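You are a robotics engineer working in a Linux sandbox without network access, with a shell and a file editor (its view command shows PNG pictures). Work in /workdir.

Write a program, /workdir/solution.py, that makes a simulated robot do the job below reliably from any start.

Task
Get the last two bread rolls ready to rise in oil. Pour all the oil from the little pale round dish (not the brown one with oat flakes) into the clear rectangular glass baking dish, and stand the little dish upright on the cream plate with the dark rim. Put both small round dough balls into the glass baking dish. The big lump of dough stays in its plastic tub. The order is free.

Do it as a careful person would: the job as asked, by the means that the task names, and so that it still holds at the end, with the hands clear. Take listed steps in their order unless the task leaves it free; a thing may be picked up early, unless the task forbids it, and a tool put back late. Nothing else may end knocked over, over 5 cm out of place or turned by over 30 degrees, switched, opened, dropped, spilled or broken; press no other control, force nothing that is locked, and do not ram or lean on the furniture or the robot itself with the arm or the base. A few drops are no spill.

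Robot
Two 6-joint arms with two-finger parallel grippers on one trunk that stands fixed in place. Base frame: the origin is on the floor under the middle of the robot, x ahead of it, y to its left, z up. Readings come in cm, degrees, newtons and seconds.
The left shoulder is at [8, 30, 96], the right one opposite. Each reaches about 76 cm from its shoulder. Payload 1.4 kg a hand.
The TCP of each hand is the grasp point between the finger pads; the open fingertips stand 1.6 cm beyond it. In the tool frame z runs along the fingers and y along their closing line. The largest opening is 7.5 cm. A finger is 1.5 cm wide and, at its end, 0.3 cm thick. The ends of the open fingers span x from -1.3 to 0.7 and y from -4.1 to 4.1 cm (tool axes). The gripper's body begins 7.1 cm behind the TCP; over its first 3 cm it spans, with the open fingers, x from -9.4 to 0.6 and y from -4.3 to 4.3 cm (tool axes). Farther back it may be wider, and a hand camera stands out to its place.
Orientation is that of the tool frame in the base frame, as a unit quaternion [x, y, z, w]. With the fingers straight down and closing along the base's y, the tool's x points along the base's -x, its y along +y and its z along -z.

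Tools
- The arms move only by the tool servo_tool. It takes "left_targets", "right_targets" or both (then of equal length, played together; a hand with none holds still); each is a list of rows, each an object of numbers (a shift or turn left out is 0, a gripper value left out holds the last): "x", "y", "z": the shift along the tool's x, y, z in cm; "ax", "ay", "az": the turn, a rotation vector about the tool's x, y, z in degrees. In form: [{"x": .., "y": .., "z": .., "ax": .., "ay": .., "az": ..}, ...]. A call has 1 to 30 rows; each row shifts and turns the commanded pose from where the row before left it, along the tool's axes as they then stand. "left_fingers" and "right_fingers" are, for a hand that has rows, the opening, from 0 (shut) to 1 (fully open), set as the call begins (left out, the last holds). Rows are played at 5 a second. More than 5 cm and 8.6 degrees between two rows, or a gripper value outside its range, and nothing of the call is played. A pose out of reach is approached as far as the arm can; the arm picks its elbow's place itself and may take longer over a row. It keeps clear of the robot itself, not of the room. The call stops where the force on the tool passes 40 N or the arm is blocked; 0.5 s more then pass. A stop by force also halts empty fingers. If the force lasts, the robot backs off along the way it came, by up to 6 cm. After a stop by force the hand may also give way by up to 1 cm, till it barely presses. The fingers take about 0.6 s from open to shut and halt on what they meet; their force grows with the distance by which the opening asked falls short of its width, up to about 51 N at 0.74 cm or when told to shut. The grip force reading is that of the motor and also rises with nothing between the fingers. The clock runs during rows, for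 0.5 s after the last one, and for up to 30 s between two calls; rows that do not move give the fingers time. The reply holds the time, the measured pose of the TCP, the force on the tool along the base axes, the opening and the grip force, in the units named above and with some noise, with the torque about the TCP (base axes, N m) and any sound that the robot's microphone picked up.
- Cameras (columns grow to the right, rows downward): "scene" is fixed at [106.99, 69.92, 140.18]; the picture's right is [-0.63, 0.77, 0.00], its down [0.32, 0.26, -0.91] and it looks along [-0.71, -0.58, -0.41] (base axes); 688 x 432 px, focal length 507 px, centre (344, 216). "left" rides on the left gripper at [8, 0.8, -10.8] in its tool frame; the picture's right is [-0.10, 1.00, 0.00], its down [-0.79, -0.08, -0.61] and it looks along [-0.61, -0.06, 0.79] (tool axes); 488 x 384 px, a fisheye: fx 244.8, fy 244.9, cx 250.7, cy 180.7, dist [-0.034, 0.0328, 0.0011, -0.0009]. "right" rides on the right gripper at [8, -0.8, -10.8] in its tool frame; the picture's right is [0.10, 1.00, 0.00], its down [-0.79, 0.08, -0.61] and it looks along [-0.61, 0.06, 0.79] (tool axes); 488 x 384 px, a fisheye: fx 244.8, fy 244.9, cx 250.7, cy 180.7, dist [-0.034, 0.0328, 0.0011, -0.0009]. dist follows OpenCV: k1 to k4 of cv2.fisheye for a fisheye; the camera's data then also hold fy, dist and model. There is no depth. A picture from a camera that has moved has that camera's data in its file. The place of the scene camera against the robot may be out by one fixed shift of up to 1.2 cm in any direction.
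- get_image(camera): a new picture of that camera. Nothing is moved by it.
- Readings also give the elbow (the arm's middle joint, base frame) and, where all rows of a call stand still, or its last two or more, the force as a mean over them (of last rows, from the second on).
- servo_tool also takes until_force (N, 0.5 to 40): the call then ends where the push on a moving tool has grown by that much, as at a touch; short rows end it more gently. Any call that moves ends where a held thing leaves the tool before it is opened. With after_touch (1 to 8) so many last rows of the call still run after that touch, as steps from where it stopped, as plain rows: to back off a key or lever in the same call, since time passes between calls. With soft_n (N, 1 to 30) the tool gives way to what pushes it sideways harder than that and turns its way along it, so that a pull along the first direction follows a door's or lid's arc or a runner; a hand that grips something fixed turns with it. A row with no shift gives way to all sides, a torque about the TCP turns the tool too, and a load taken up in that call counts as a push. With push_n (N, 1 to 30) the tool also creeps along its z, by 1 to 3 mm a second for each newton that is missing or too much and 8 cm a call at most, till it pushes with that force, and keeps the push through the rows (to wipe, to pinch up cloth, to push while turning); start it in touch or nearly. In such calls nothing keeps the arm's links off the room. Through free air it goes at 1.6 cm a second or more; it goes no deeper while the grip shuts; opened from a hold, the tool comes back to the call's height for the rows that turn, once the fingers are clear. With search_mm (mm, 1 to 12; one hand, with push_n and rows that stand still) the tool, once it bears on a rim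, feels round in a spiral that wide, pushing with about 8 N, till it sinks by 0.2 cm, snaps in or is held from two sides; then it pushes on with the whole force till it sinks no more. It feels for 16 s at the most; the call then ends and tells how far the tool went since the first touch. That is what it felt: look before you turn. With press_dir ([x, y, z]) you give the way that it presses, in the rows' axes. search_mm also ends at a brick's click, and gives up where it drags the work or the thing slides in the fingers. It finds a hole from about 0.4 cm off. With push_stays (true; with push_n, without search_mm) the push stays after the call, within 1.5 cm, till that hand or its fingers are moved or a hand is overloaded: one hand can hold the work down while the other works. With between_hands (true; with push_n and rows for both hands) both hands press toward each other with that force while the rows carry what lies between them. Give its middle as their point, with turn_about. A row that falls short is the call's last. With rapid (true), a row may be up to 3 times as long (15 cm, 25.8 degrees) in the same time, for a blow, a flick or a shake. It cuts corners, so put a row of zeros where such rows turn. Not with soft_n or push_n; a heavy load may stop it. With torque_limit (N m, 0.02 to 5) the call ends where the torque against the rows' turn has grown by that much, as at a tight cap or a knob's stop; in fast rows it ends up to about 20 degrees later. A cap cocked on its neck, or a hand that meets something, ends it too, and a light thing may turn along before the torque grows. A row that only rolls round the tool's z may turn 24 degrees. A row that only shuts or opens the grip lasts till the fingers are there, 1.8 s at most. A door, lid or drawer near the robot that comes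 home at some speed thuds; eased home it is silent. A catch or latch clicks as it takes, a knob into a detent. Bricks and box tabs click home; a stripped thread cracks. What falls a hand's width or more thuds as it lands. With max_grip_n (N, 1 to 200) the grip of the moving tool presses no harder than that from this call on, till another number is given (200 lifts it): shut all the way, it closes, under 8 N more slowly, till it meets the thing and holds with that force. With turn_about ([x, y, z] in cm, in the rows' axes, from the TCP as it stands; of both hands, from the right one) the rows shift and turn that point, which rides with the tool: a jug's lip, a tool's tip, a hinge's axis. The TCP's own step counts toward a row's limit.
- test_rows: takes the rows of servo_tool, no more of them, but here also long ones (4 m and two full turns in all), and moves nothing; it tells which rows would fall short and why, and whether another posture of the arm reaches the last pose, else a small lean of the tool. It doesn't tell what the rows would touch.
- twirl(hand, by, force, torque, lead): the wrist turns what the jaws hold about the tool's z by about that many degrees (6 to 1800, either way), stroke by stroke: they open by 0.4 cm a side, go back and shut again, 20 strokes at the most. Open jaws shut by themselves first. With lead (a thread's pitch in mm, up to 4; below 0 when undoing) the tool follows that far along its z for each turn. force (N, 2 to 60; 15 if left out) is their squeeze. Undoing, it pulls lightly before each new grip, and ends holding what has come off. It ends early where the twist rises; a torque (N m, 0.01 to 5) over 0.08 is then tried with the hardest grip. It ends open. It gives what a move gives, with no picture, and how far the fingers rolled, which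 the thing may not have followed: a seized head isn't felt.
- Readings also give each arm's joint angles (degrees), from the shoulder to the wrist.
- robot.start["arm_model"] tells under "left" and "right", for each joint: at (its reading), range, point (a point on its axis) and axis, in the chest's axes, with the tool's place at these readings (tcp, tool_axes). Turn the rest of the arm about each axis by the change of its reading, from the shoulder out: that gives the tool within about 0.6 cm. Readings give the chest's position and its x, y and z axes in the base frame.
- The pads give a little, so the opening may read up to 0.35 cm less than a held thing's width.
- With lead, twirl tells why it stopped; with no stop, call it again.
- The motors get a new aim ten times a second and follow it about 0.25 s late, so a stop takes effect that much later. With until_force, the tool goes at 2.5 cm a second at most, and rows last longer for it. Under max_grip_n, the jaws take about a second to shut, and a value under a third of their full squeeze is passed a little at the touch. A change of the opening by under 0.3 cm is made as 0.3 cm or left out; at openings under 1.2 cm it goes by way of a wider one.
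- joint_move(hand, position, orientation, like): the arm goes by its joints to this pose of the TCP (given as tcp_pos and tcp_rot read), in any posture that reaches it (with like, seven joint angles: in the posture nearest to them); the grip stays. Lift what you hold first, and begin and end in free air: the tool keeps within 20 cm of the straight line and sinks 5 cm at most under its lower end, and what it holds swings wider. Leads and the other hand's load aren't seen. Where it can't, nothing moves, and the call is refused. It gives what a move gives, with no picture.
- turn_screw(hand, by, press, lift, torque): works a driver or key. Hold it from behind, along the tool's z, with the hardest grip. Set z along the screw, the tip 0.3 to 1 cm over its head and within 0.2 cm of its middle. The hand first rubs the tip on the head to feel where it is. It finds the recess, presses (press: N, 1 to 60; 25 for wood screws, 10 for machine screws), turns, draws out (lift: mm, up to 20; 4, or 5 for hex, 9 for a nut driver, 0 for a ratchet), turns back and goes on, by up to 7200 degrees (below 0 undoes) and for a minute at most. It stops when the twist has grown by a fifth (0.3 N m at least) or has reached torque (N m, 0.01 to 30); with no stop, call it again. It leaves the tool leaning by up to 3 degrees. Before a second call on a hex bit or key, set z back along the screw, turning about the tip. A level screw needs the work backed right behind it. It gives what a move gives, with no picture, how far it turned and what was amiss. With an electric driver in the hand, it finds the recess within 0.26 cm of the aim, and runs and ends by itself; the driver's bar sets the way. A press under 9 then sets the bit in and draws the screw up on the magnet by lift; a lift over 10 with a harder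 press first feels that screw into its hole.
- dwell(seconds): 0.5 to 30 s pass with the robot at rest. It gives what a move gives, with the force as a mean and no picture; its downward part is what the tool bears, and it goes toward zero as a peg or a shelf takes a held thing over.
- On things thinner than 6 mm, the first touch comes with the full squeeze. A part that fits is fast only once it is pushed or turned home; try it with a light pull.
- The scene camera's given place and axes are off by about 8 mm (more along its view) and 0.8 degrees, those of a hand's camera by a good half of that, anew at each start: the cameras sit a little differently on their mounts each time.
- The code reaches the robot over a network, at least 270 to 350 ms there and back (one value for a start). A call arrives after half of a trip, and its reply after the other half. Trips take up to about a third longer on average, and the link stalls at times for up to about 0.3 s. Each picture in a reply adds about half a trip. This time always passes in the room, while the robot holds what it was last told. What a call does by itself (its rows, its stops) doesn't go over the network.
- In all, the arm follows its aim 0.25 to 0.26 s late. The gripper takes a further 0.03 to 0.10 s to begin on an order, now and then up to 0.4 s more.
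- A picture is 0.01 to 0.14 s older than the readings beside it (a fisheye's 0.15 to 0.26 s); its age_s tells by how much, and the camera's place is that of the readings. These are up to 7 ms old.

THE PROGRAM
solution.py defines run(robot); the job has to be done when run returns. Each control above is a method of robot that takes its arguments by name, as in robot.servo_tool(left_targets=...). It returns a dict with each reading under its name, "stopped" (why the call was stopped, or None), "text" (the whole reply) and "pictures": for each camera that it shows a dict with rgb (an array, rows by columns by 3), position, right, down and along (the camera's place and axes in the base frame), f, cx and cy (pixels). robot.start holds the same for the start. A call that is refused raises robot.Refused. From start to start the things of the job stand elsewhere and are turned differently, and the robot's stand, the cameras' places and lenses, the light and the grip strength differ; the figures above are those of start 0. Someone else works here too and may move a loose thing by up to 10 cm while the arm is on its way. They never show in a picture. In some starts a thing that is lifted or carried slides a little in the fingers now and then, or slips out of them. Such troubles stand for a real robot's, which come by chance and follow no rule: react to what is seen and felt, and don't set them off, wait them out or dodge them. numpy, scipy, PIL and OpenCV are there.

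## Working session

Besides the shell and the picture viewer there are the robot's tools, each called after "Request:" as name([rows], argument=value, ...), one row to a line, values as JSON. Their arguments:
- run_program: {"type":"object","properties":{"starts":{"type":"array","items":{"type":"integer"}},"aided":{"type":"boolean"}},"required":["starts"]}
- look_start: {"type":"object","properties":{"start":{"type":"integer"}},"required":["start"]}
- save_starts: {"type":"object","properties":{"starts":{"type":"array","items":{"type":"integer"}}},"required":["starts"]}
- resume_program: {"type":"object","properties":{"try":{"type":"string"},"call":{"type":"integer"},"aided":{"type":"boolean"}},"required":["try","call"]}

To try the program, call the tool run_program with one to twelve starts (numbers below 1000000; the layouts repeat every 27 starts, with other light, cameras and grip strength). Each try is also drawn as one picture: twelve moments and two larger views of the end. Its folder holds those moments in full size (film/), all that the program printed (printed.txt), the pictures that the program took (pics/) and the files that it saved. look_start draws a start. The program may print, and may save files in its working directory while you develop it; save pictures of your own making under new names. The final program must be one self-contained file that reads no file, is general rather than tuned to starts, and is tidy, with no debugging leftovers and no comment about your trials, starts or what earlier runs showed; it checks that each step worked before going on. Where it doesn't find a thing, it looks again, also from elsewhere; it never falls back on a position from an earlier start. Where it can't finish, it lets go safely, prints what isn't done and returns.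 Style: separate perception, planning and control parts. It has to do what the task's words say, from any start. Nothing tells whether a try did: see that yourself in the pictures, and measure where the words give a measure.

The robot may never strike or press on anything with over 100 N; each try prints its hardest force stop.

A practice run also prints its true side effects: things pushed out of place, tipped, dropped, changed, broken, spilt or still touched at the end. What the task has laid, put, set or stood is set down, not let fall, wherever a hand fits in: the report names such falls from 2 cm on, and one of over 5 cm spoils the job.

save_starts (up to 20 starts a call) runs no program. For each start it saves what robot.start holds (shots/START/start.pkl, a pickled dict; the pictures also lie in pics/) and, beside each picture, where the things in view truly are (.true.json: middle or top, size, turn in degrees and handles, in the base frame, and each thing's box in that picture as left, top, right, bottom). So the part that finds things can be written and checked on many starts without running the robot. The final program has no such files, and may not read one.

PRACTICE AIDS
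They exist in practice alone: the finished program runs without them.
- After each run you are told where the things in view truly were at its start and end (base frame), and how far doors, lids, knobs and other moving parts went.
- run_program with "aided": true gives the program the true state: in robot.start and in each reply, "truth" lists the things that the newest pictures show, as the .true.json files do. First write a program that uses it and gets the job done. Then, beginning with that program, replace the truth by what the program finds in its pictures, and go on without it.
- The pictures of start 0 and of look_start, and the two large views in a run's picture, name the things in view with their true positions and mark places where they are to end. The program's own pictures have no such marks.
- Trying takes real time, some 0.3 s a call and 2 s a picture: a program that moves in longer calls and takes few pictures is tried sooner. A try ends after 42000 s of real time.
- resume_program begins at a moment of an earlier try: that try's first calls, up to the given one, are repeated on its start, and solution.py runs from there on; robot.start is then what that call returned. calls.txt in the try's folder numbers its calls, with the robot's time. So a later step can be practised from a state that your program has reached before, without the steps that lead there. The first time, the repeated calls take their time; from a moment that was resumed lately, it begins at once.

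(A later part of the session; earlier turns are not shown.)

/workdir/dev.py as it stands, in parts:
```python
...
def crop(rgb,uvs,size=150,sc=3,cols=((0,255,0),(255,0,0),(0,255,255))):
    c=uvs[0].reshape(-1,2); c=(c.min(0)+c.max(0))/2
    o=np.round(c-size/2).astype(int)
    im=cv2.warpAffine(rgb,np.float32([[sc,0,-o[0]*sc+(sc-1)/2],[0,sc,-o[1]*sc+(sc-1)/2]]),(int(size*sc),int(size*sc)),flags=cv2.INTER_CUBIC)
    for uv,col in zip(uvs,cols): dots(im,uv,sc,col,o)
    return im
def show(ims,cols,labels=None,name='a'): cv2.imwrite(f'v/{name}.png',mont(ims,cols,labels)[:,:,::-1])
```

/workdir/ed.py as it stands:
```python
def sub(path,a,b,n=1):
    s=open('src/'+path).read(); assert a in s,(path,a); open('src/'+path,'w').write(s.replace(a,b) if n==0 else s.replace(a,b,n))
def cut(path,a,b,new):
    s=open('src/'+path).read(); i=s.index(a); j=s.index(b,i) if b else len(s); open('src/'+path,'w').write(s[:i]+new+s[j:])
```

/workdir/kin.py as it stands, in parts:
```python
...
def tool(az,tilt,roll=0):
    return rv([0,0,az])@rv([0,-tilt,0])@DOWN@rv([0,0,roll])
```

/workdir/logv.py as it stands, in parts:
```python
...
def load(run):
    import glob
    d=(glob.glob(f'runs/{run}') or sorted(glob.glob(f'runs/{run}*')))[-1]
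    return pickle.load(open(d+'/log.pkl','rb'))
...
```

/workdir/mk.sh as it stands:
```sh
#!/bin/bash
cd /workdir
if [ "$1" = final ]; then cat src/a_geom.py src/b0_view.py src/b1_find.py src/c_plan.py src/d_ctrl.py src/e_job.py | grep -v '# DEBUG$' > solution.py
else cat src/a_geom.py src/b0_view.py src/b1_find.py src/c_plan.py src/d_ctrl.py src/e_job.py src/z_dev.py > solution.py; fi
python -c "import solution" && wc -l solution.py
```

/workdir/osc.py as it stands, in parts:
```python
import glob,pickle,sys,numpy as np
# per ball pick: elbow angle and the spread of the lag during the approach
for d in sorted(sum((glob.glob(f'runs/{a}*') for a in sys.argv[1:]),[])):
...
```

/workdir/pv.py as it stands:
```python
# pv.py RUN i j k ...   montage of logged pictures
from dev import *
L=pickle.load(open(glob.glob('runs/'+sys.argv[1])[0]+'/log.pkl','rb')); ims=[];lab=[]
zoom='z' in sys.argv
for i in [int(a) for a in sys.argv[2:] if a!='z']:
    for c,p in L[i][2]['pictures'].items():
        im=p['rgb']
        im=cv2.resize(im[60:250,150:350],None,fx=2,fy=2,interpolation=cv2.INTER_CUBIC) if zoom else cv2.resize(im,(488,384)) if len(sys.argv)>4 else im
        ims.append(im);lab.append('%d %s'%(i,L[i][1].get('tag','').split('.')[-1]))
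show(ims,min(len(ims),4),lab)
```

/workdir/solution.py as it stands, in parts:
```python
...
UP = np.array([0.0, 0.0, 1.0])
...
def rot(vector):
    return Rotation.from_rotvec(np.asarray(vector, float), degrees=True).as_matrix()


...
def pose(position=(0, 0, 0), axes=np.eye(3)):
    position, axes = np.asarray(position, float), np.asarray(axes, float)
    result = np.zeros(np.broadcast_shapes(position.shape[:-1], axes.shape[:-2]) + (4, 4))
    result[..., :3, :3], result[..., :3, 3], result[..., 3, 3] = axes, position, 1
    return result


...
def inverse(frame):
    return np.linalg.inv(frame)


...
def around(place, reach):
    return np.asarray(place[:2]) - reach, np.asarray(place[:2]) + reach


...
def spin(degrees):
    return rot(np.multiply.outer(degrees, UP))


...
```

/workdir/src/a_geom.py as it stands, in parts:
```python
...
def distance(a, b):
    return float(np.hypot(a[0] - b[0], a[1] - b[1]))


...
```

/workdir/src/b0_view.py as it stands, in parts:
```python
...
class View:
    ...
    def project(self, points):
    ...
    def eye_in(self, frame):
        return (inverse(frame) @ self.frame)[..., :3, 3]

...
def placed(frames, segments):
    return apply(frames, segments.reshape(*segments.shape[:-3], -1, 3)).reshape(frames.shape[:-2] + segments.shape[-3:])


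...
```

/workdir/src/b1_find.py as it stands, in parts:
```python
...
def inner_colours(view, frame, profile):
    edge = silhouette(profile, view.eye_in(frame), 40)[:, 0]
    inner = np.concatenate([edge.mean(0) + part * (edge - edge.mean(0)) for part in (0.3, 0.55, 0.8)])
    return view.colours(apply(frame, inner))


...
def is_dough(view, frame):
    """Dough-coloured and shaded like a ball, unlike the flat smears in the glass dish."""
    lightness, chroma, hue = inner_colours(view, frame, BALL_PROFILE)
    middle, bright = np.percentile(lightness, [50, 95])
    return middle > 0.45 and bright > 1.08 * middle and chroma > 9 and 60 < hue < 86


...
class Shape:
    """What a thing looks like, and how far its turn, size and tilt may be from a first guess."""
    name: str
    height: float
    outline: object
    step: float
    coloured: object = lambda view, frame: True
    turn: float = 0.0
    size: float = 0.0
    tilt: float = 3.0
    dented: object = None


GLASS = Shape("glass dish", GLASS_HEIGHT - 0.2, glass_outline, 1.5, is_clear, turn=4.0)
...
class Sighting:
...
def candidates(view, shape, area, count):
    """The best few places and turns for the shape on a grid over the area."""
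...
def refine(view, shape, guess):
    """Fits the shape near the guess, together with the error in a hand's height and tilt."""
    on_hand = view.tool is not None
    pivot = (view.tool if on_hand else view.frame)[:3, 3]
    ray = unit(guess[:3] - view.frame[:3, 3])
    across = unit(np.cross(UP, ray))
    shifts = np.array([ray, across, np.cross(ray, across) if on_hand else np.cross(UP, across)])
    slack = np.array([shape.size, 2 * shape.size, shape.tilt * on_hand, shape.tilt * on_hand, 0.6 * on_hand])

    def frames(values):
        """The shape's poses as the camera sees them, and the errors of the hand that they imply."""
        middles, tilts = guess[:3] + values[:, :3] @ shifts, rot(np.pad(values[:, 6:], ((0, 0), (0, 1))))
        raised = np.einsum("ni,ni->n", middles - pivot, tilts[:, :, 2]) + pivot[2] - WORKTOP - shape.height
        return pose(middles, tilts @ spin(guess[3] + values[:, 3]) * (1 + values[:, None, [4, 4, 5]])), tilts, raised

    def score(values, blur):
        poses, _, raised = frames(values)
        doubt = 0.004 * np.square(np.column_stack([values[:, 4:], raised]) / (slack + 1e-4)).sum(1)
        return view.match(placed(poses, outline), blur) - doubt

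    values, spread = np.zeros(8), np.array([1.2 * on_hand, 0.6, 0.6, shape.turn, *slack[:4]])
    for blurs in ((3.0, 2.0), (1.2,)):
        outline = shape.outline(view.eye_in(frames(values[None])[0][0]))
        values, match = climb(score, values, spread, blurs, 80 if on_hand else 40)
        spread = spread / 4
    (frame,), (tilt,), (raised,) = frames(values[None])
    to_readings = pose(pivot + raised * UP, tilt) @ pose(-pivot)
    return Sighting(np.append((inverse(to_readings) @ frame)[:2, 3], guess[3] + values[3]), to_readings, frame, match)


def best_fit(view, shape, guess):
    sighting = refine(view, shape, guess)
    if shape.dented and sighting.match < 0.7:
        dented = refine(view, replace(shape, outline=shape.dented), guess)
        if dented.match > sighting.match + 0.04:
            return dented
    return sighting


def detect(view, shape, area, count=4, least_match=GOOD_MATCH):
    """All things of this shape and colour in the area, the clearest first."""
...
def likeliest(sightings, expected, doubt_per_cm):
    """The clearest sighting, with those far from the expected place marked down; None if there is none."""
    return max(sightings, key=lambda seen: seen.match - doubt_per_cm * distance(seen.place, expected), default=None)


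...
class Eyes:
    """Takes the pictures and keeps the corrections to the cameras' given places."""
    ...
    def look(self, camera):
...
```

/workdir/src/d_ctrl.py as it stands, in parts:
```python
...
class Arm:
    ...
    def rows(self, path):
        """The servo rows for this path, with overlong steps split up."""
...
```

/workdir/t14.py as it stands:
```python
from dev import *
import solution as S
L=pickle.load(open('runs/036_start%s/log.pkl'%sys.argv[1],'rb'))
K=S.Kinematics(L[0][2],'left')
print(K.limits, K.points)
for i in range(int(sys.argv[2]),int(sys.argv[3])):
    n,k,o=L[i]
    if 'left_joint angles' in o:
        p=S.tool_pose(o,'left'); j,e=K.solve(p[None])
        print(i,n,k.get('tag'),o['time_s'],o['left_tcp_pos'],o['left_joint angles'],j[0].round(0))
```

```bash
cd /workdir; cp -r src old/src6; python - <<'E'
from ed import *
sub('b1_find.py','''    tilt: float = 3.0
    dented: object = None
''','''    tilt: float = 3.0
    stretch: float = 0.0
    dented: object = None
''')
sub('b1_find.py','''    """What a thing looks like, and how far its turn, size and tilt may be from a first guess."""''','''    """What a thing looks like, and how far its turn, size, tilt and roundness may be from a first guess."""''')
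sub('b1_find.py','''    slack = np.array([shape.size, 2 * shape.size, shape.tilt * on_hand, shape.tilt * on_hand, 0.6 * on_hand])
''','''    tilt = shape.tilt * on_hand
    slack = np.array([shape.size, 2 * shape.size, tilt, tilt, shape.stretch, shape.stretch, 0.6 * on_hand])
''')
sub('b1_find.py','''rot(np.pad(values[:, 6:], ((0, 0), (0, 1))))''','''rot(np.pad(values[:, 6:8], ((0, 0), (0, 1))))''')
sub('b1_find.py','''        return pose(middles, tilts @ spin(guess[3] + values[:, 3]) * (1 + values[:, None, [4, 4, 5]])), tilts, raised
''','''        scales = np.eye(3) * (1 + values[:, None, [4, 4, 5]])
        scales[:, :2, :2] += np.tensordot(values[:, 8:], [[[1, 0], [0, -1]], [[0, 1], [1, 0]]], 1)
        return pose(middles, tilts @ spin(guess[3] + values[:, 3]) @ scales), tilts, raised
''')
sub('b1_find.py','''    values, spread = np.zeros(8), np.array([1.2 * on_hand, 0.6, 0.6, shape.turn, *slack[:4]])''','''    values, spread = np.zeros(10), np.array([1.2 * on_hand, 0.6, 0.6, shape.turn, *slack[:-1]])''')
sub('b1_find.py','''    (frame,), (tilt,), (raised,) = frames(values[None])
    to_readings = pose(pivot + raised * UP, tilt) @ pose(-pivot)''','''    (frame,), (lean,), (raised,) = frames(values[None])
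    to_readings = pose(pivot + raised * UP, lean) @ pose(-pivot)''')
sub('b1_find.py','''replace(shape, outline=shape.dented), guess)''','''replace(shape, outline=shape.dented, stretch=0.1), guess)''')
E
./mk.sh; cat > t15.py <<'E'
from dev import *
import solution as S, multiprocessing as mp
def eyes(L):
    class R: start=L[0][2]
    return S.Eyes(R)
def view(E,L,i):
    class R:
        @staticmethod
        def get_image(camera): return L[i][2]
    E.robot=R; return E.look(L[i][1]['camera'])
def job(d):
    L=pickle.load(open(d+'/log.pkl','rb')); E=eyes(L); out=[]
    for i,(n,k,o) in enumerate(L):
        if n=='get_image' and k['camera']!='scene' and k['tag'].endswith('pick_ball') and 'touch_down' in L[i-1][1]['tag']:
            v=view(E,L,i); t=v.tool[:3,3]
            f=S.detect(v,S.BALL,S.around(t,4),3)
            tilt=np.degrees(np.arccos(-v.tool[2,2]))
            if not f: out.append('%s none'%d[5:]); continue
            s=S.likeliest(f,t,0.05); h=np.degrees(np.arctan2(v.tool[1,1],v.tool[0,1]))-90
            out.append('%s #%d tilt %.0f z %.1f m %.2f off %s in tool %s size %s'%(d[5:],i,tilt,t[2],s.match,S.spin(-h)@(s.frame[:3,3]-t),(S.inverse(v.tool)@s.frame)[:3,3],np.linalg.svd(s.frame[:3,:3])[1]))
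    return out
if __name__=='__main__':
    with mp.Pool(2) as p:
        for o in p.imap(job,sorted(sum((glob.glob(f'runs/{a}*') for a in sys.argv[1:]),[]))): print('\n'.join(o))
E
OMP_NUM_THREADS=1 python t15.py 036; grep -h "dough in fingers" runs/0[23]*/dbg.txt | awk '{printf "%.0f/%.0f\n",$4,$5}' | sort -n | uniq -c | awk '{printf "%s×%s ",$2,$1}'
```

```text
1385 solution.py
036_start41012 #79 tilt 20 z 92.1 m 0.77 off [ 0.12 -0.16 -0.43] in tool [ 0.03 -0.16  0.44] size [1.14 0.96 0.96]
036_start41012 #111 tilt 35 z 92.3 m 0.63 off [-0.4  -0.01 -0.44] in tool [ 0.58 -0.01  0.13] size [1. 1. 1.]
036_start41013 #73 tilt 20 z 91.2 m 0.69 off [ 0.14  0.03 -0.11] in tool [-0.09  0.03  0.15] size [1.08 0.93 0.93]
036_start41013 #106 tilt 30 z 91.1 m 0.63 off [ 0.18 -0.05 -0.21] in tool [-0.05 -0.04  0.28] size [0.99 0.99 0.9 ]
036_start41014 #85 tilt 20 z 92.1 m 0.76 off [-0.45  0.02 -0.43] in tool [0.57 0.02 0.25] size [1.14 0.95 0.95]
036_start41014 #122 tilt 30 z 92.3 m 0.72 off [-0.56  0.12 -0.35] in tool [0.67 0.12 0.02] size [1.04 1.   1.  ]
036_start41015 #77 tilt 20 z 92.4 m 0.49 off [ 0.26  0.52 -1.29] in tool [0.19 0.52 1.3 ] size [1.21 0.81 0.75]
036_start41015 #97 tilt 20 z 92.1 m 0.54 off [-0.91  0.16 -1.61] in tool [1.41 0.18 1.2 ] size [1.2  0.76 0.72]
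036_start41015 #132 tilt 45 z 92.7 m 0.59 off [-0.5  -0.09 -0.52] in tool [ 0.72 -0.1   0.01] size [1.1  0.99 0.92]
036_start41016 #81 tilt 20 z 92.4 m 0.71 off [-0.49  0.1  -0.45] in tool [0.61 0.1  0.25] size [1.18 0.96 0.96]
036_start41016 #117 tilt 25 z 92.8 m 0.75 off [-3.37  0.36 -0.35] in tool [ 3.2   0.36 -1.1 ] size [1.16 0.99 0.99]
036_start41017 #72 tilt 20 z 91.6 m 0.79 off [ 0.38 -0.03 -0.28] in tool [-0.27 -0.03  0.39] size [1.13 0.95 0.95]
036_start41017 #107 tilt 30 z 91.7 m 0.53 off [ 0.02  0.04 -0.33] in tool [0.15 0.04 0.3 ] size [1.   1.   0.91]
036_start41018 #84 tilt 19 z 91.9 m 0.76 off [ 0.06  0.11 -0.28] in tool [0.04 0.11 0.28] size [1.14 0.96 0.96]
036_start41018 #119 tilt 45 z 91.8 m 0.51 off [ 0.4  -0.1  -0.83] in tool [ 0.31 -0.11  0.87] size [1.01 1.01 0.9 ]
036_start41019 #81 tilt 20 z 91.6 m 0.79 off [ 0.11 -0.08 -0.13] in tool [-0.06 -0.08  0.16] size [1.13 0.95 0.95]
036_start41019 #114 tilt 30 z 91.8 m 0.62 off [-0.04 -0.12 -0.2 ] in tool [ 0.14 -0.12  0.15] size [1.02 0.98 0.98]
036_start41020 #75 tilt 21 z 92.2 m 0.82 off [-0.07  0.21 -0.58] in tool [0.27 0.21 0.52] size [1.16 0.95 0.95]
036_start41020 #110 tilt 26 z 92.3 m 0.71 off [-1.18  0.45  0.03] in tool [ 1.05  0.45 -0.54] size [1.11 0.98 0.96]
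036_start41021 #76 tilt 20 z 91.8 m 0.71 off [ 0.19 -0.09 -0.4 ] in tool [-0.04 -0.09  0.44] size [1.11 0.96 0.96]
036_start41021 #111 tilt 25 z 91.9 m 0.69 off [ 0.24 -0.13 -0.33] in tool [-0.08 -0.13  0.4 ] size [1.04 0.99 0.99]
036_start41022 #80 tilt 20 z 91.9 m 0.69 off [-0.24  0.05 -0.21] in tool [0.3  0.05 0.12] size [1.14 0.95 0.95]
036_start41022 #114 tilt 19 z 92.1 m 0.77 off [ 0.02 -0.   -0.04] in tool [-0.   -0.    0.04] size [1.07 0.98 0.98]
036_start688880 none
036_start688880 #109 tilt 45 z 92.5 m 0.54 off [ 0.17  0.07 -0.78] in tool [0.43 0.07 0.67] size [1.01 1.01 0.99]
2/39×1 7/74×1 11/66×1 15/71×1 17/76×1 18/75×3 18/76×1 19/74×1 19/75×1 19/76×1 19/77×1 19/78×1 20/76×2 20/77×2 20/79×1 20/80×1 21/75×1 21/76×3 21/77×1 21/78×2 21/80×1 22/73×1 22/74×2 22/75×4 22/76×2 22/77×5 22/78×4 22/79×2 22/80×1 23/74×1 23/75×1 23/76×2 23/77×7 23/78×2 23/79×2 23/80×2 24/72×1 24/74×1 24/75×1 24/76×3 24/77×4 24/78×7 24/79×4 24/80×1 24/81×3 25/71×1 25/72×1 25/74×3 25/76×5 25/77×5 25/78×4 25/79×5 25/80×1 25/81×2 25/82×1 26/71×1 26/75×1 26/78×7 26/79×2 26/80×1 26/82×1 27/75×3 27/78×1 27/79×1 28/76×1 28/78×1 
```

```bash
cd /workdir; cat > t16.py <<'E'
from t15 import *
L=pickle.load(open('runs/036_start41020/log.pkl','rb')); E=eyes(L)
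for i,(n,k,o) in enumerate(L):
    if n=='get_image' and i>80 and i<160 and 'glance' not in k['tag']:
        v=view(E,L,i); S._notes.clear()
        f=S.detect(v,S.BALL,S.around((46,36),6),3)
        print(i,k['tag'][-22:],S._notes[0][17:130],[np.linalg.svd(s.frame[:3,:3])[1] for s in f])
E
python t16.py; python pv.py 036_start41016 128
```

```text
81 recover.watch_ball  hand [('0.53*', [48.1, 35.5, 0.0]), ('0.31c', [51.8, 30.7, 0.0]), ('0.31c', [51.8, 30.7, 0.0])] [0.09 0.06] [48. [array([1.02, 0.94, 0.86])]
82 ll_in_glass.watch_ball  hand [('0.30c', [51.7, 30.7, 0.0]), ('0.30c', [51.5, 30.7, 0.0]), ('0.24c', [47.6, 40.1, 0.0])] []
85 ll_in_glass.watch_ball  hand [('0.79*', [45.0, 34.0, 0.0]), ('0.79', [44.9, 33.9, 0.0]), ('0.79', [44.9, 33.9, 0.0])] [-0.05 -0.02] [44. [array([1.24, 1.06, 0.79])]
87 ll_in_glass.watch_ball  hand [('0.55*', [57.5, 35.8, 0.0]), ('0.54', [57.0, 35.5, 0.0]), ('0.20c', [46.8, 32.0, 0.0])] [0.02 0.09] [57.5 [array([1.03, 0.96, 0.96])]
90 count_balls.take_stock  scene [('0.55*', [43.9, 40.6, 0.0]), ('0.37c', [51.2, 29.4, 0.0]), ('0.36', [42.5, 31.1, 0.0])] [array([0.91, 0.91, 0.87])]
92 unt_balls.look_down_on  hand [('0.57c', [47.1, 34.9, 0.0]), ('0.57c', [46.9, 34.8, 0.0]), ('0.36c', [48.7, 29.0, 0.0])] []
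94 do_balls.take_stock  scene [('0.56*', [43.8, 41.0, 0.0]), ('0.39c', [50.9, 29.4, 0.0]), ('0.38', [42.5, 31.0, 0.0])] [array([1.2 , 0.8 , 0.72])]
95 do_balls.search  scene [('0.54*', [43.9, 40.9, 0.0]), ('0.38c', [51.7, 29.4, 0.0]), ('0.37', [42.5, 31.0, 0.0])] [array([1.18, 0.81, 0.72])]
97 search.look_down_on  hand [('0.72*', [47.9, 36.4, 0.0]), ('0.29', [38.8, 39.4, 0.0]), ('0.28c', [51.0, 32.5, 0.0])] [-0.04 -0.01] [47 [array([1.3 , 1.19, 0.79])]
98 _ball.choose_ball_grip  scene [('0.53*', [43.5, 41.3, 0.0]), ('0.40c', [42.5, 31.0, 0.0]), ('0.39c', [51.3, 29.4, 0.0])] [array([1.19, 0.77, 0.67])]
100 k_ball.hover_over_ball  hand [] []
104 do_balls.pick_ball  hand [] []
110 do_balls.pick_ball  hand [('0.26', [52.8, 28.1, 0.0])] []
113 do_balls.pick_ball  hand [('0.26', [52.6, 28.6, 0.0]), ('0.22c', [51.3, 41.4, 0.0])] []
116 ll_in_glass.watch_ball  hand [('0.28', [52.8, 27.9, 0.0]), ('0.24c', [51.3, 42.4, 0.0])] []
119 ll_in_glass.watch_ball  hand [] []
122 ll_in_glass.watch_ball  hand [] []
125 alls.lay_ball_in_glass  hand [] []
127 do_balls.take_stock  scene [('0.44', [44.5, 40.0, 0.0]), ('0.36c', [52.4, 29.6, 0.0]), ('0.36c', [42.5, 31.0, 0.0])] []
128 do_balls.search  scene [('0.43', [44.5, 40.0, 0.0]), ('0.38c', [52.0, 29.7, 0.0]), ('0.32', [39.6, 32.0, 0.0])] []
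131 search.look_down_on  hand [('0.45', [51.2, 43.0, 0.0]), ('0.45', [51.1, 42.8, 0.0]), ('0.33c', [48.8, 30.9, 0.0])] []
134 search.look_down_on  hand [('0.73*', [48.5, 36.4, 0.0]), ('0.73', [48.5, 36.4, 0.0]), ('0.23c', [51.9, 32.4, 0.0])] [-0.06 -0.01] [48 [array([1.3 , 1.19, 0.8 ])]
136 search.look_down_on  hand [('0.79*', [45.5, 34.7, 0.0]), ('0.79', [45.4, 34.7, 0.0]), ('0.27c', [49.4, 29.6, 0.0])] [ 0.01 -0.05] [45 [array([1.26, 1.08, 0.81])]
139 search.look_down_on  hand [('0.28c', [51.5, 31.9, 0.0]), ('0.28c', [47.4, 29.5, 0.0]), ('0.24c', [51.7, 31.0, 0.0])] []
142 search.look_down_on  hand [('0.19c', [52.1, 29.5, 0.0]), ('0.16c', [50.7, 40.9, 0.0])] []
144 search.look_down_on  hand [] []
147 search.look_down_on  hand [] []
150 search.look_down_on  hand [('0.74*', [50.2, 36.0, 0.0]), ('0.74', [50.0, 36.2, 0.0]), ('0.20', [48.6, 31.6, 0.0])] [0.03 0.07] [50.21 [array([1.33, 1.16, 0.86])]
153 do_balls.take_stock  scene [('0.54*', [44.2, 40.3, 0.0]), ('0.39c', [42.6, 31.0, 0.0]), ('0.36c', [52.2, 29.7, 0.0])] [array([0.94, 0.92, 0.92])]
154 do_balls.search  scene [('0.54*', [44.2, 40.3, 0.0]), ('0.39', [42.3, 31.0, 0.0]), ('0.38c', [52.2, 29.7, 0.0])] [array([0.96, 0.92, 0.92])]
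156 search.look_down_on  hand [('0.70*', [47.9, 36.2, 0.0]), ('0.26c', [51.4, 32.5, 0.0]), ('0.26c', [49.4, 32.5, 0.0])] [-0.03 -0.03] [4 [array([1.28, 1.21, 0.78])]
159 search.look_down_on  hand [('0.49*', [50.9, 42.5, 0.0]), ('0.49', [50.8, 42.3, 0.0]), ('0.37c', [48.3, 30.0, 0.0])] [-0.06  0.01] [50 [array([1.03, 1.03, 0.67])]
```

```bash
cd /workdir; cat > t17.py <<'E'
from t15 import *
ims=[];lab=[]
for r,ii in (('41015',(67,71,77,97)),('688880',(70,77)),('41016',(128,)),('41020',(97,92,90,131))):
    L=pickle.load(open('runs/036_start%s/log.pkl'%r,'rb')); E=eyes(L)
    for i in ii:
        while L[i][0]!='get_image': i-=1
        v=view(E,L,i); S._notes.clear()
        c=v.tool[:3,3] if v.tool is not None and r not in('41020','41016') else (55.6,10.1) if r=='41016' else (46,38)
        g=S.candidates(v,S.BALL,S.around(c,5),3); ss=sorted([S.best_fit(v,S.BALL,x) for x in g],key=lambda s:-s.match)
        s=ss[0]; uv=v.project(S.placed(s.frame,(S.squeezed_ball_outline if abs(s.frame[0,1])>0.012 else S.ball_outline)(v.eye_in(s.frame))))
        ims.append(crop(v.rgb,[uv],130,3)); lab.append('%s %d %.2f %s'%(r,i,s.match,S.is_dough(v,s.frame)))
        l,ch,h=S.inner_colours(v,s.frame,S.BALL_PROFILE); print(lab[-1],np.percentile(l,[50,95]),ch,h,s.frame[:3,3])
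show(ims,4,lab)
E
python t17.py
```

```text
41015 67 0.45 True [0.59 0.72] 14.812884 72.837 [42.51 37.51 91.87]
41015 71 0.30 False [0.61 0.64] 6.016849 81.1592 [46.79 33.13 91.75]
41015 77 0.49 True [0.56 0.79] 14.563734 76.31235 [48.41 48.31 91.06]
41015 97 0.54 True [0.61 0.81] 14.932987 72.33522 [48.53 46.1  90.53]
688880 70 0.68 True [0.62 0.75] 18.250591 73.89669 [48.38 46.77 91.51]
688880 77 0.47 True [0.55 0.69] 16.692741 74.174194 [48.24 48.03 90.92]
41016 128 0.62 False [0.73 0.76] 19.771038 75.31969 [55.73 10.48 91.68]
41020 97 0.72 True [0.87 1.05] 21.134016 75.59973 [47.91 36.41 92.42]
41020 92 0.58 False [0.   0.98] 0.0 0.0 [46.92 34.68 91.11]
41020 90 0.55 True [0.55 0.75] 13.358581 72.80212 [43.94 40.58 91.75]
41020 131 0.45 True [0.77 0.85] 15.91314 74.92912 [51.13 42.82 91.81]
```

View /workdir/v/a.png

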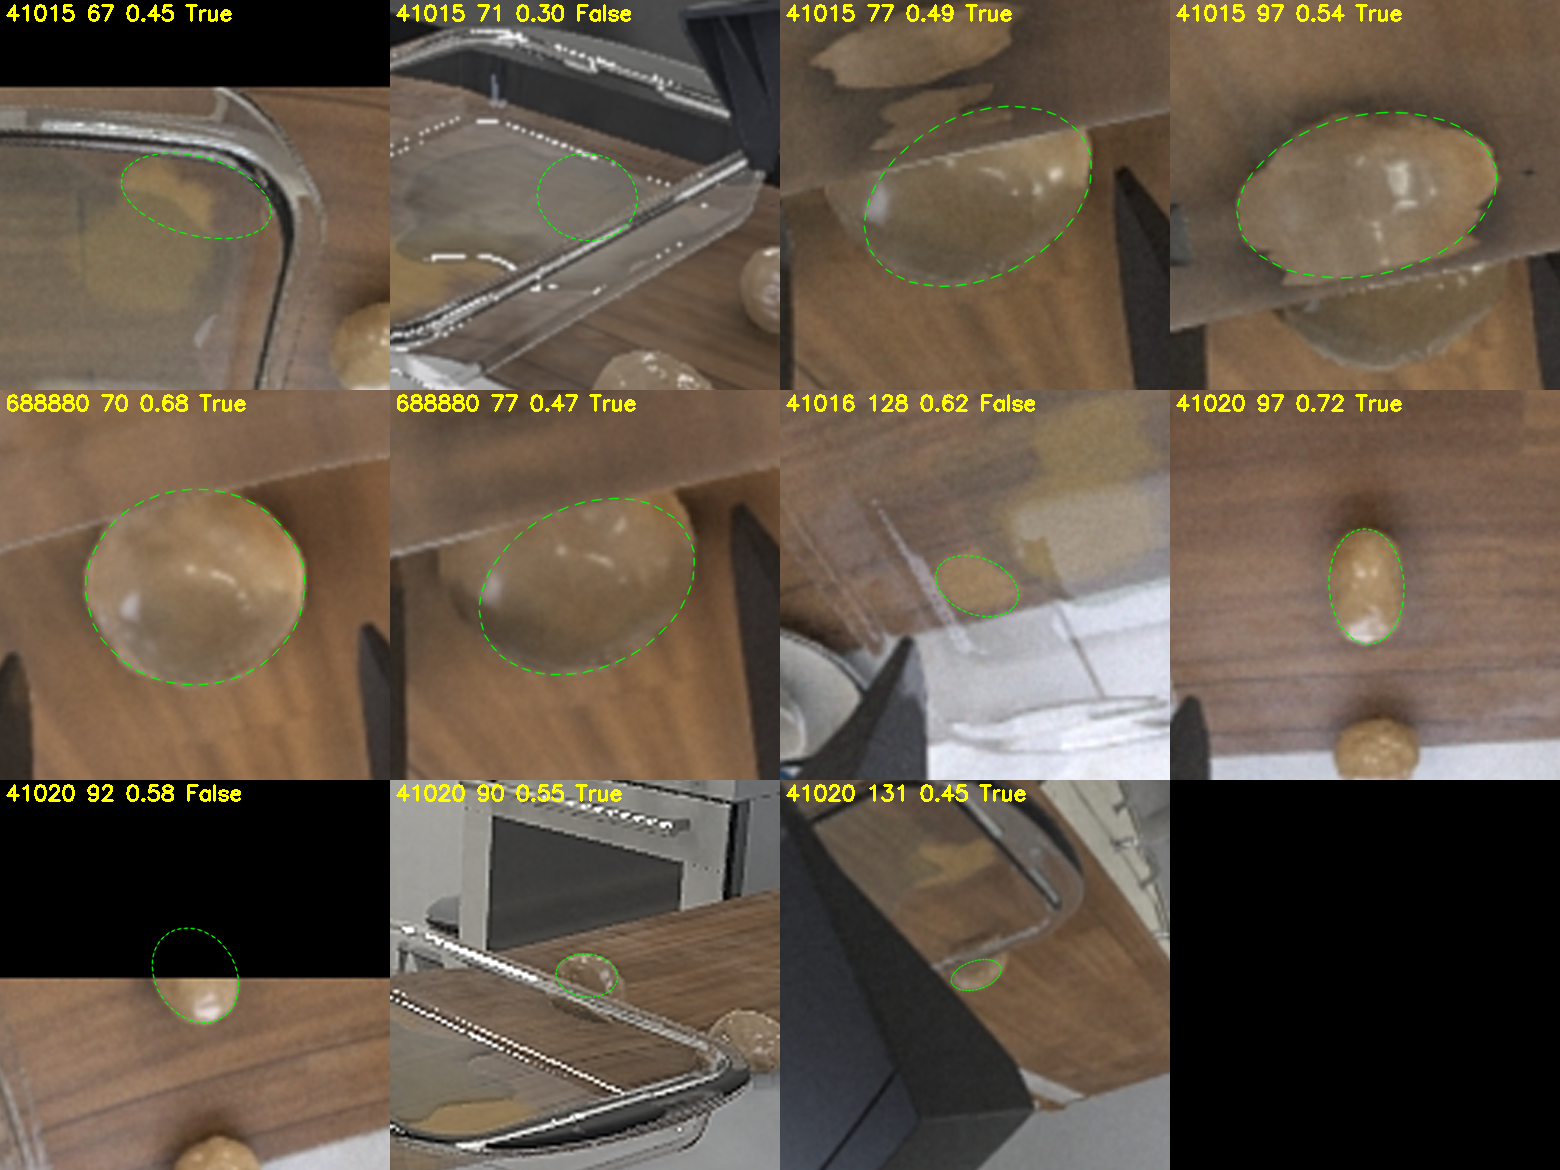

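```bash
cd /workdir; python t14.py 41012 98 118 | tail -n +12 | cut -c1-130; grep -h "ball pick" runs/036*/dbg.txt | awk 'NR%1==0' | tr '\n' ';' | sed 's/ball pick//g'; cat > t18.py <<'E'
from t15 import *
def job(d):
    L=pickle.load(open(d+'/log.pkl','rb')); E=eyes(L); out=[]
    for i,(n,k,o) in enumerate(L):
        if n=='get_image' and k['camera']!='scene' and (k['tag'].endswith('.lay_ball_in_glass') or 'count_balls' in k['tag'] or ('do_balls' in k['stack'] and 'look_down_on' in k['tag'])):
            v=view(E,L,i); c=v.tool[:3,3]+[4,0,0]; rows=[]
            for g in S.candidates(v,S.BALL,S.around(c,15),6):
                ss=[S.refine(v,sh,g) for sh in (S.BALL,S.replace(S.BALL,outline=S.squeezed_ball_outline),S.replace(S.BALL,outline=S.squeezed_ball_outline,stretch=0.1))]
                b=max(ss,key=lambda s:s.match)
                if b.match>0.48 and S.is_dough(v,b.frame) and all(S.distance(b.place,r[0])>3 for r in rows):
                    l,ch,h=S.inner_colours(v,b.frame,S.BALL_PROFILE); m,br=np.percentile(l,[50,95])
                    rows.append((b.place,'%s(%.0f,%.0f) b%.2f'%('/'.join('%.0f'%(100*s.match) for s in ss),*b.place[:2],br/m)))
            out.append('%s #%d %s '%(d[14:],i,k['tag'][:5]+k['tag'][-5:])+'  '.join(r[1] for r in rows))
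    return out
if __name__=='__main__':
    with mp.Pool(2) as p:
        for o in p.imap(job,sorted(sum((glob.glob(f'runs/{a}*') for a in sys.argv[1:]),[]))): print('\n'.join(o))
E
OMP_NUM_THREADS=1 python t18.py 036
```

```text
100 servo_tool hover_over_ball.travel 203.2 [60.59, 46.38, 100.26] [-16.6, 54.1, 0.0, 24.6, 64.8, 90.4, 0.2] [-17.  54.  25.  65. 
103 servo_tool pick_ball.settle 206.7 [60.59, 45.8, 95.98] [-16.0, 50.1, 0.0, 41.3, 54.2, 90.6, 0.8] [-16.  50.  42.  54.  91.   1
105 servo_tool touch_down.settle 209.4 [60.6, 45.79, 92.6] [-16.1, 47.7, 0.0, 53.6, 43.9, 90.6, 1.1] [-16.  48.  54.  44.  91.   1
106 servo_tool pick_ball.touch_down 210.8 [60.56, 45.81, 91.94] [-16.1, 47.7, 0.0, 55.1, 42.5, 90.6, 1.1] [-16.  48.  55.  42.  91
107 servo_tool pick_ball.touch_down 212.2 [60.74, 45.83, 91.9] [-16.0, 47.3, 0.0, 56.2, 41.0, 90.8, 1.1] [-16.  47.  56.  41.  91.
108 servo_tool pick_ball.touch_down 213.7 [60.71, 45.91, 91.85] [-16.0, 46.7, 0.0, 57.6, 39.8, 90.8, 0.8] [-16.  47.  57.  40.  91
109 servo_tool pick_ball.touch_down 215.1 [60.66, 45.84, 91.8] [-16.0, 46.7, 0.0, 57.5, 40.0, 90.8, 0.8] [-16.  47.  58.  40.  91.
110 servo_tool pick_ball.touch_down 216.7 [60.48, 45.91, 92.3] [-16.1, 47.1, 0.0, 55.5, 42.3, 90.8, 0.8] [-16.  47.  56.  42.  91.
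112 servo_tool pick_ball.grip 220.2 [60.6, 45.9, 92.11] [-16.1, 47.5, 0.0, 55.1, 42.4, 90.5, 0.9] [-16.  48.  55.  42.  90.   1.]
113 dwell let_grip_settle.wait 222.0 [60.61, 45.87, 92.14] [-16.1, 47.5, 0.0, 55.1, 42.4, 90.5, 0.8] [-16.  48.  55.  43.  91.   1
115 servo_tool do_balls.pick_ball 224.7 [60.43, 45.79, 93.91] [-16.1, 47.7, 0.0, 50.6, 47.1, 90.6, 0.8] [-16.  48.  51.  47.  91. 
116 dwell let_grip_settle.wait 226.4 [60.44, 45.79, 93.9] [-16.1, 47.7, 0.0, 50.6, 47.1, 90.6, 0.8] [-16.  48.  50.  47.  91.   1.
 [ 0. 20.  0.] room 3.3 lift -0.0 margin 37.4; [ 0. 35.  0.] room 3.2 lift -0.1 margin 31.9; [ 0. 20.  0.] room 2.8 lift -0.0 margin 39.0; [-15.  30.   0.] room 2.7 lift -0.1 margin 28.9; [ 0. 20.  0.] room 3.2 lift -0.0 margin 39.1; [ 0. 30.  0.] room 2.4 lift -0.1 margin 21.5; [60. 20.  0.] room 2.0 lift -0.0 margin 21.7; [60. 20.  0.] room 2.1 lift -0.0 margin 21.6; [-45.  45.   0.] room 1.3 lift -0.2 margin 26.5; [ 0. 20.  0.] room 2.4 lift -0.0 margin 44.2; [ 0. 20.  0.] room 3.1 lift -0.0 margin 25.7; [ 0. 20.  0.] room 2.1 lift -0.0 margin 40.5; [-15.  30.   0.] room 2.2 lift -0.1 margin 28.7; [ 0. 20.  0.] room 2.0 lift -0.0 margin 36.0; [-45.  45.   0.] room 0.9 lift -0.2 margin 23.9; [ 0. 20.  0.] room 2.1 lift -0.0 margin 40.0; [ 0. 30.  0.] room 2.2 lift -0.1 margin 27.4; [ 0. 20.  0.] room 3.4 lift -0.0 margin 41.8; [ 0. 25.  0.] room 4.9 lift -0.0 margin 27.0; [ 0. 20.  0.] room 3.4 lift -0.0 margin 42.1; [ 0. 25.  0.] room 3.2 lift -0.0 margin 28.6; [ 0. 20.  0.] room 4.3 lift -0.0 margin 43.0; [ 0. 20.  0.] room 4.7 lift -0.0 margin 20.3; [60. 10.  0.] room 2.1 lift -0.1 margin 16.0; [-45.  45.   0.] room 0.8 lift -0.2 margin 34.9;41012 #67 searcwn_on 85/84/85(47,46) b1.26  75/71/75(60,46) b1.25
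41012 #93 do_baglass 
41012 #98 searcwn_on 79/76/80(60,46) b1.36
41012 #125 do_baglass 55/63/64(58,25) b1.26
41013 #61 searcwn_on 87/87/87(42,50) b1.24  72/70/72(53,49) b1.28
41013 #89 do_baglass 52/56/57(44,31) b1.19
41013 #94 searcwn_on 75/72/76(54,50) b1.41
41013 #120 do_baglass 53/60/67(56,31) b1.41
41014 #70 searcwn_on 85/84/85(48,47) b1.18  51/51/53(49,32) b1.15
41014 #104 do_baglass 
41014 #109 searcwn_on 77/74/79(60,46) b1.37
41014 #137 do_baglass 58/50/55(58,25) b1.24
41015 #67 searcwn_on 85/83/84(49,46) b1.22  76/71/77(61,47) b1.26
41015 #83 searcwn_on 85/84/84(49,46) b1.22  69/64/71(61,47) b1.27
41015 #112 do_baglass 48/54/73(45,30) b1.17  55/59/61(60,47) b1.17
41015 #117 searcwn_on 77/74/78(61,46) b1.39
41015 #146 do_baglass 40/43/48(56,29) b1.28
41016 #68 searcwn_on 84/82/83(45,41) b1.23
41016 #98 do_baglass 47/51/51(39,20) b1.29
41016 #103 searcwn_on 72/68/73(57,41) b1.33
41016 #128 countwn_on 71/65/72(57,38) b1.33  46/53/65(39,20) b1.13
41017 #60 searcwn_on 88/88/88(47,35) b1.29  67/64/66(59,35) b1.33
41017 #88 do_baglass 51/63/68(45,15) b1.31
41017 #93 searcwn_on 82/80/82(60,36) b1.30
41017 #121 do_baglass 52/53/59(55,15) b1.41
41018 #69 searcwn_on 83/83/83(47,47) b1.29  78/75/78(60,47) b1.23
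41018 #99 do_baglass 49/58/62(45,25) b1.29
41018 #104 searcwn_on 80/77/80(61,46) b1.32
41018 #134 do_baglass 52/49/55(54,27) b1.15
41019 #69 searcwn_on 87/86/87(47,41) b1.29  71/67/71(59,40) b1.28
41019 #96 do_baglass 
41019 #101 searcwn_on 79/79/80(59,41) b1.28
41019 #128 do_baglass 51/53/56(57,19) b1.32
41020 #61 searcwn_on 88/86/88(48,36) b1.21
41020 #92 countwn_on 
41020 #97 searcwn_on 
41020 #125 do_baglass 49/55/57(56,15) b1.28
41020 #131 searcwn_on 
41020 #134 searcwn_on 44/49/73(48,36) b1.27
41020 #136 searcwn_on 
41020 #139 searcwn_on 
41020 #142 searcwn_on 
41020 #144 searcwn_on 47/50/53(57,14) b1.30
41020 #147 searcwn_on 
41020 #150 searcwn_on 44/39/74(50,36) b1.17
41020 #156 searcwn_on 
41020 #159 searcwn_on 
41020 #162 searcwn_on 
41020 #164 searcwn_on 
41020 #167 searcwn_on 
41020 #170 searcwn_on 
41020 #172 searcwn_on 50/52/50(59,14) b1.26
41020 #175 searcwn_on 
41020 #178 searcwn_on 45/46/70(50,36) b1.15
41020 #184 searcwn_on 
41020 #187 searcwn_on 
41020 #190 searcwn_on 32/46/70(48,37) b1.31
41020 #192 searcwn_on 
41020 #195 searcwn_on 
41020 #198 searcwn_on 
41020 #200 searcwn_on 49/52/53(58,14) b1.29
41020 #203 searcwn_on 
41020 #206 searcwn_on 40/48/70(50,36) b1.18
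41021 #64 searcwn_on 86/86/87(41,46) b1.27  78/75/78(53,46) b1.27
41021 #91 do_baglass 42/49/51(44,26) b1.29
41021 #96 searcwn_on 77/75/78(54,46) b1.31
41021 #126 do_baglass 50/51/58(56,25) b1.30
41022 #68 searcwn_on 84/85/85(43,46) b1.24  72/68/71(56,46) b1.32
41022 #95 do_baglass 48/54/57(45,24) b1.17
41022 #100 searcwn_on 73/70/74(55,46) b1.36
41022 #128 do_baglass 48/57/54(57,23) b1.30
688880 #63 searcwn_on 86/85/86(49,46) b1.21  71/68/72(61,47) b1.22
688880 #92 do_baglass 54/69/84(45,29) b1.18
688880 #97 searcwn_on 79/74/79(61,46) b1.38
688880 #123 do_baglass 
688880 #127 countwn_on 60/71/84(46,28) b1.20  53/53/54(57,28) b1.29
```

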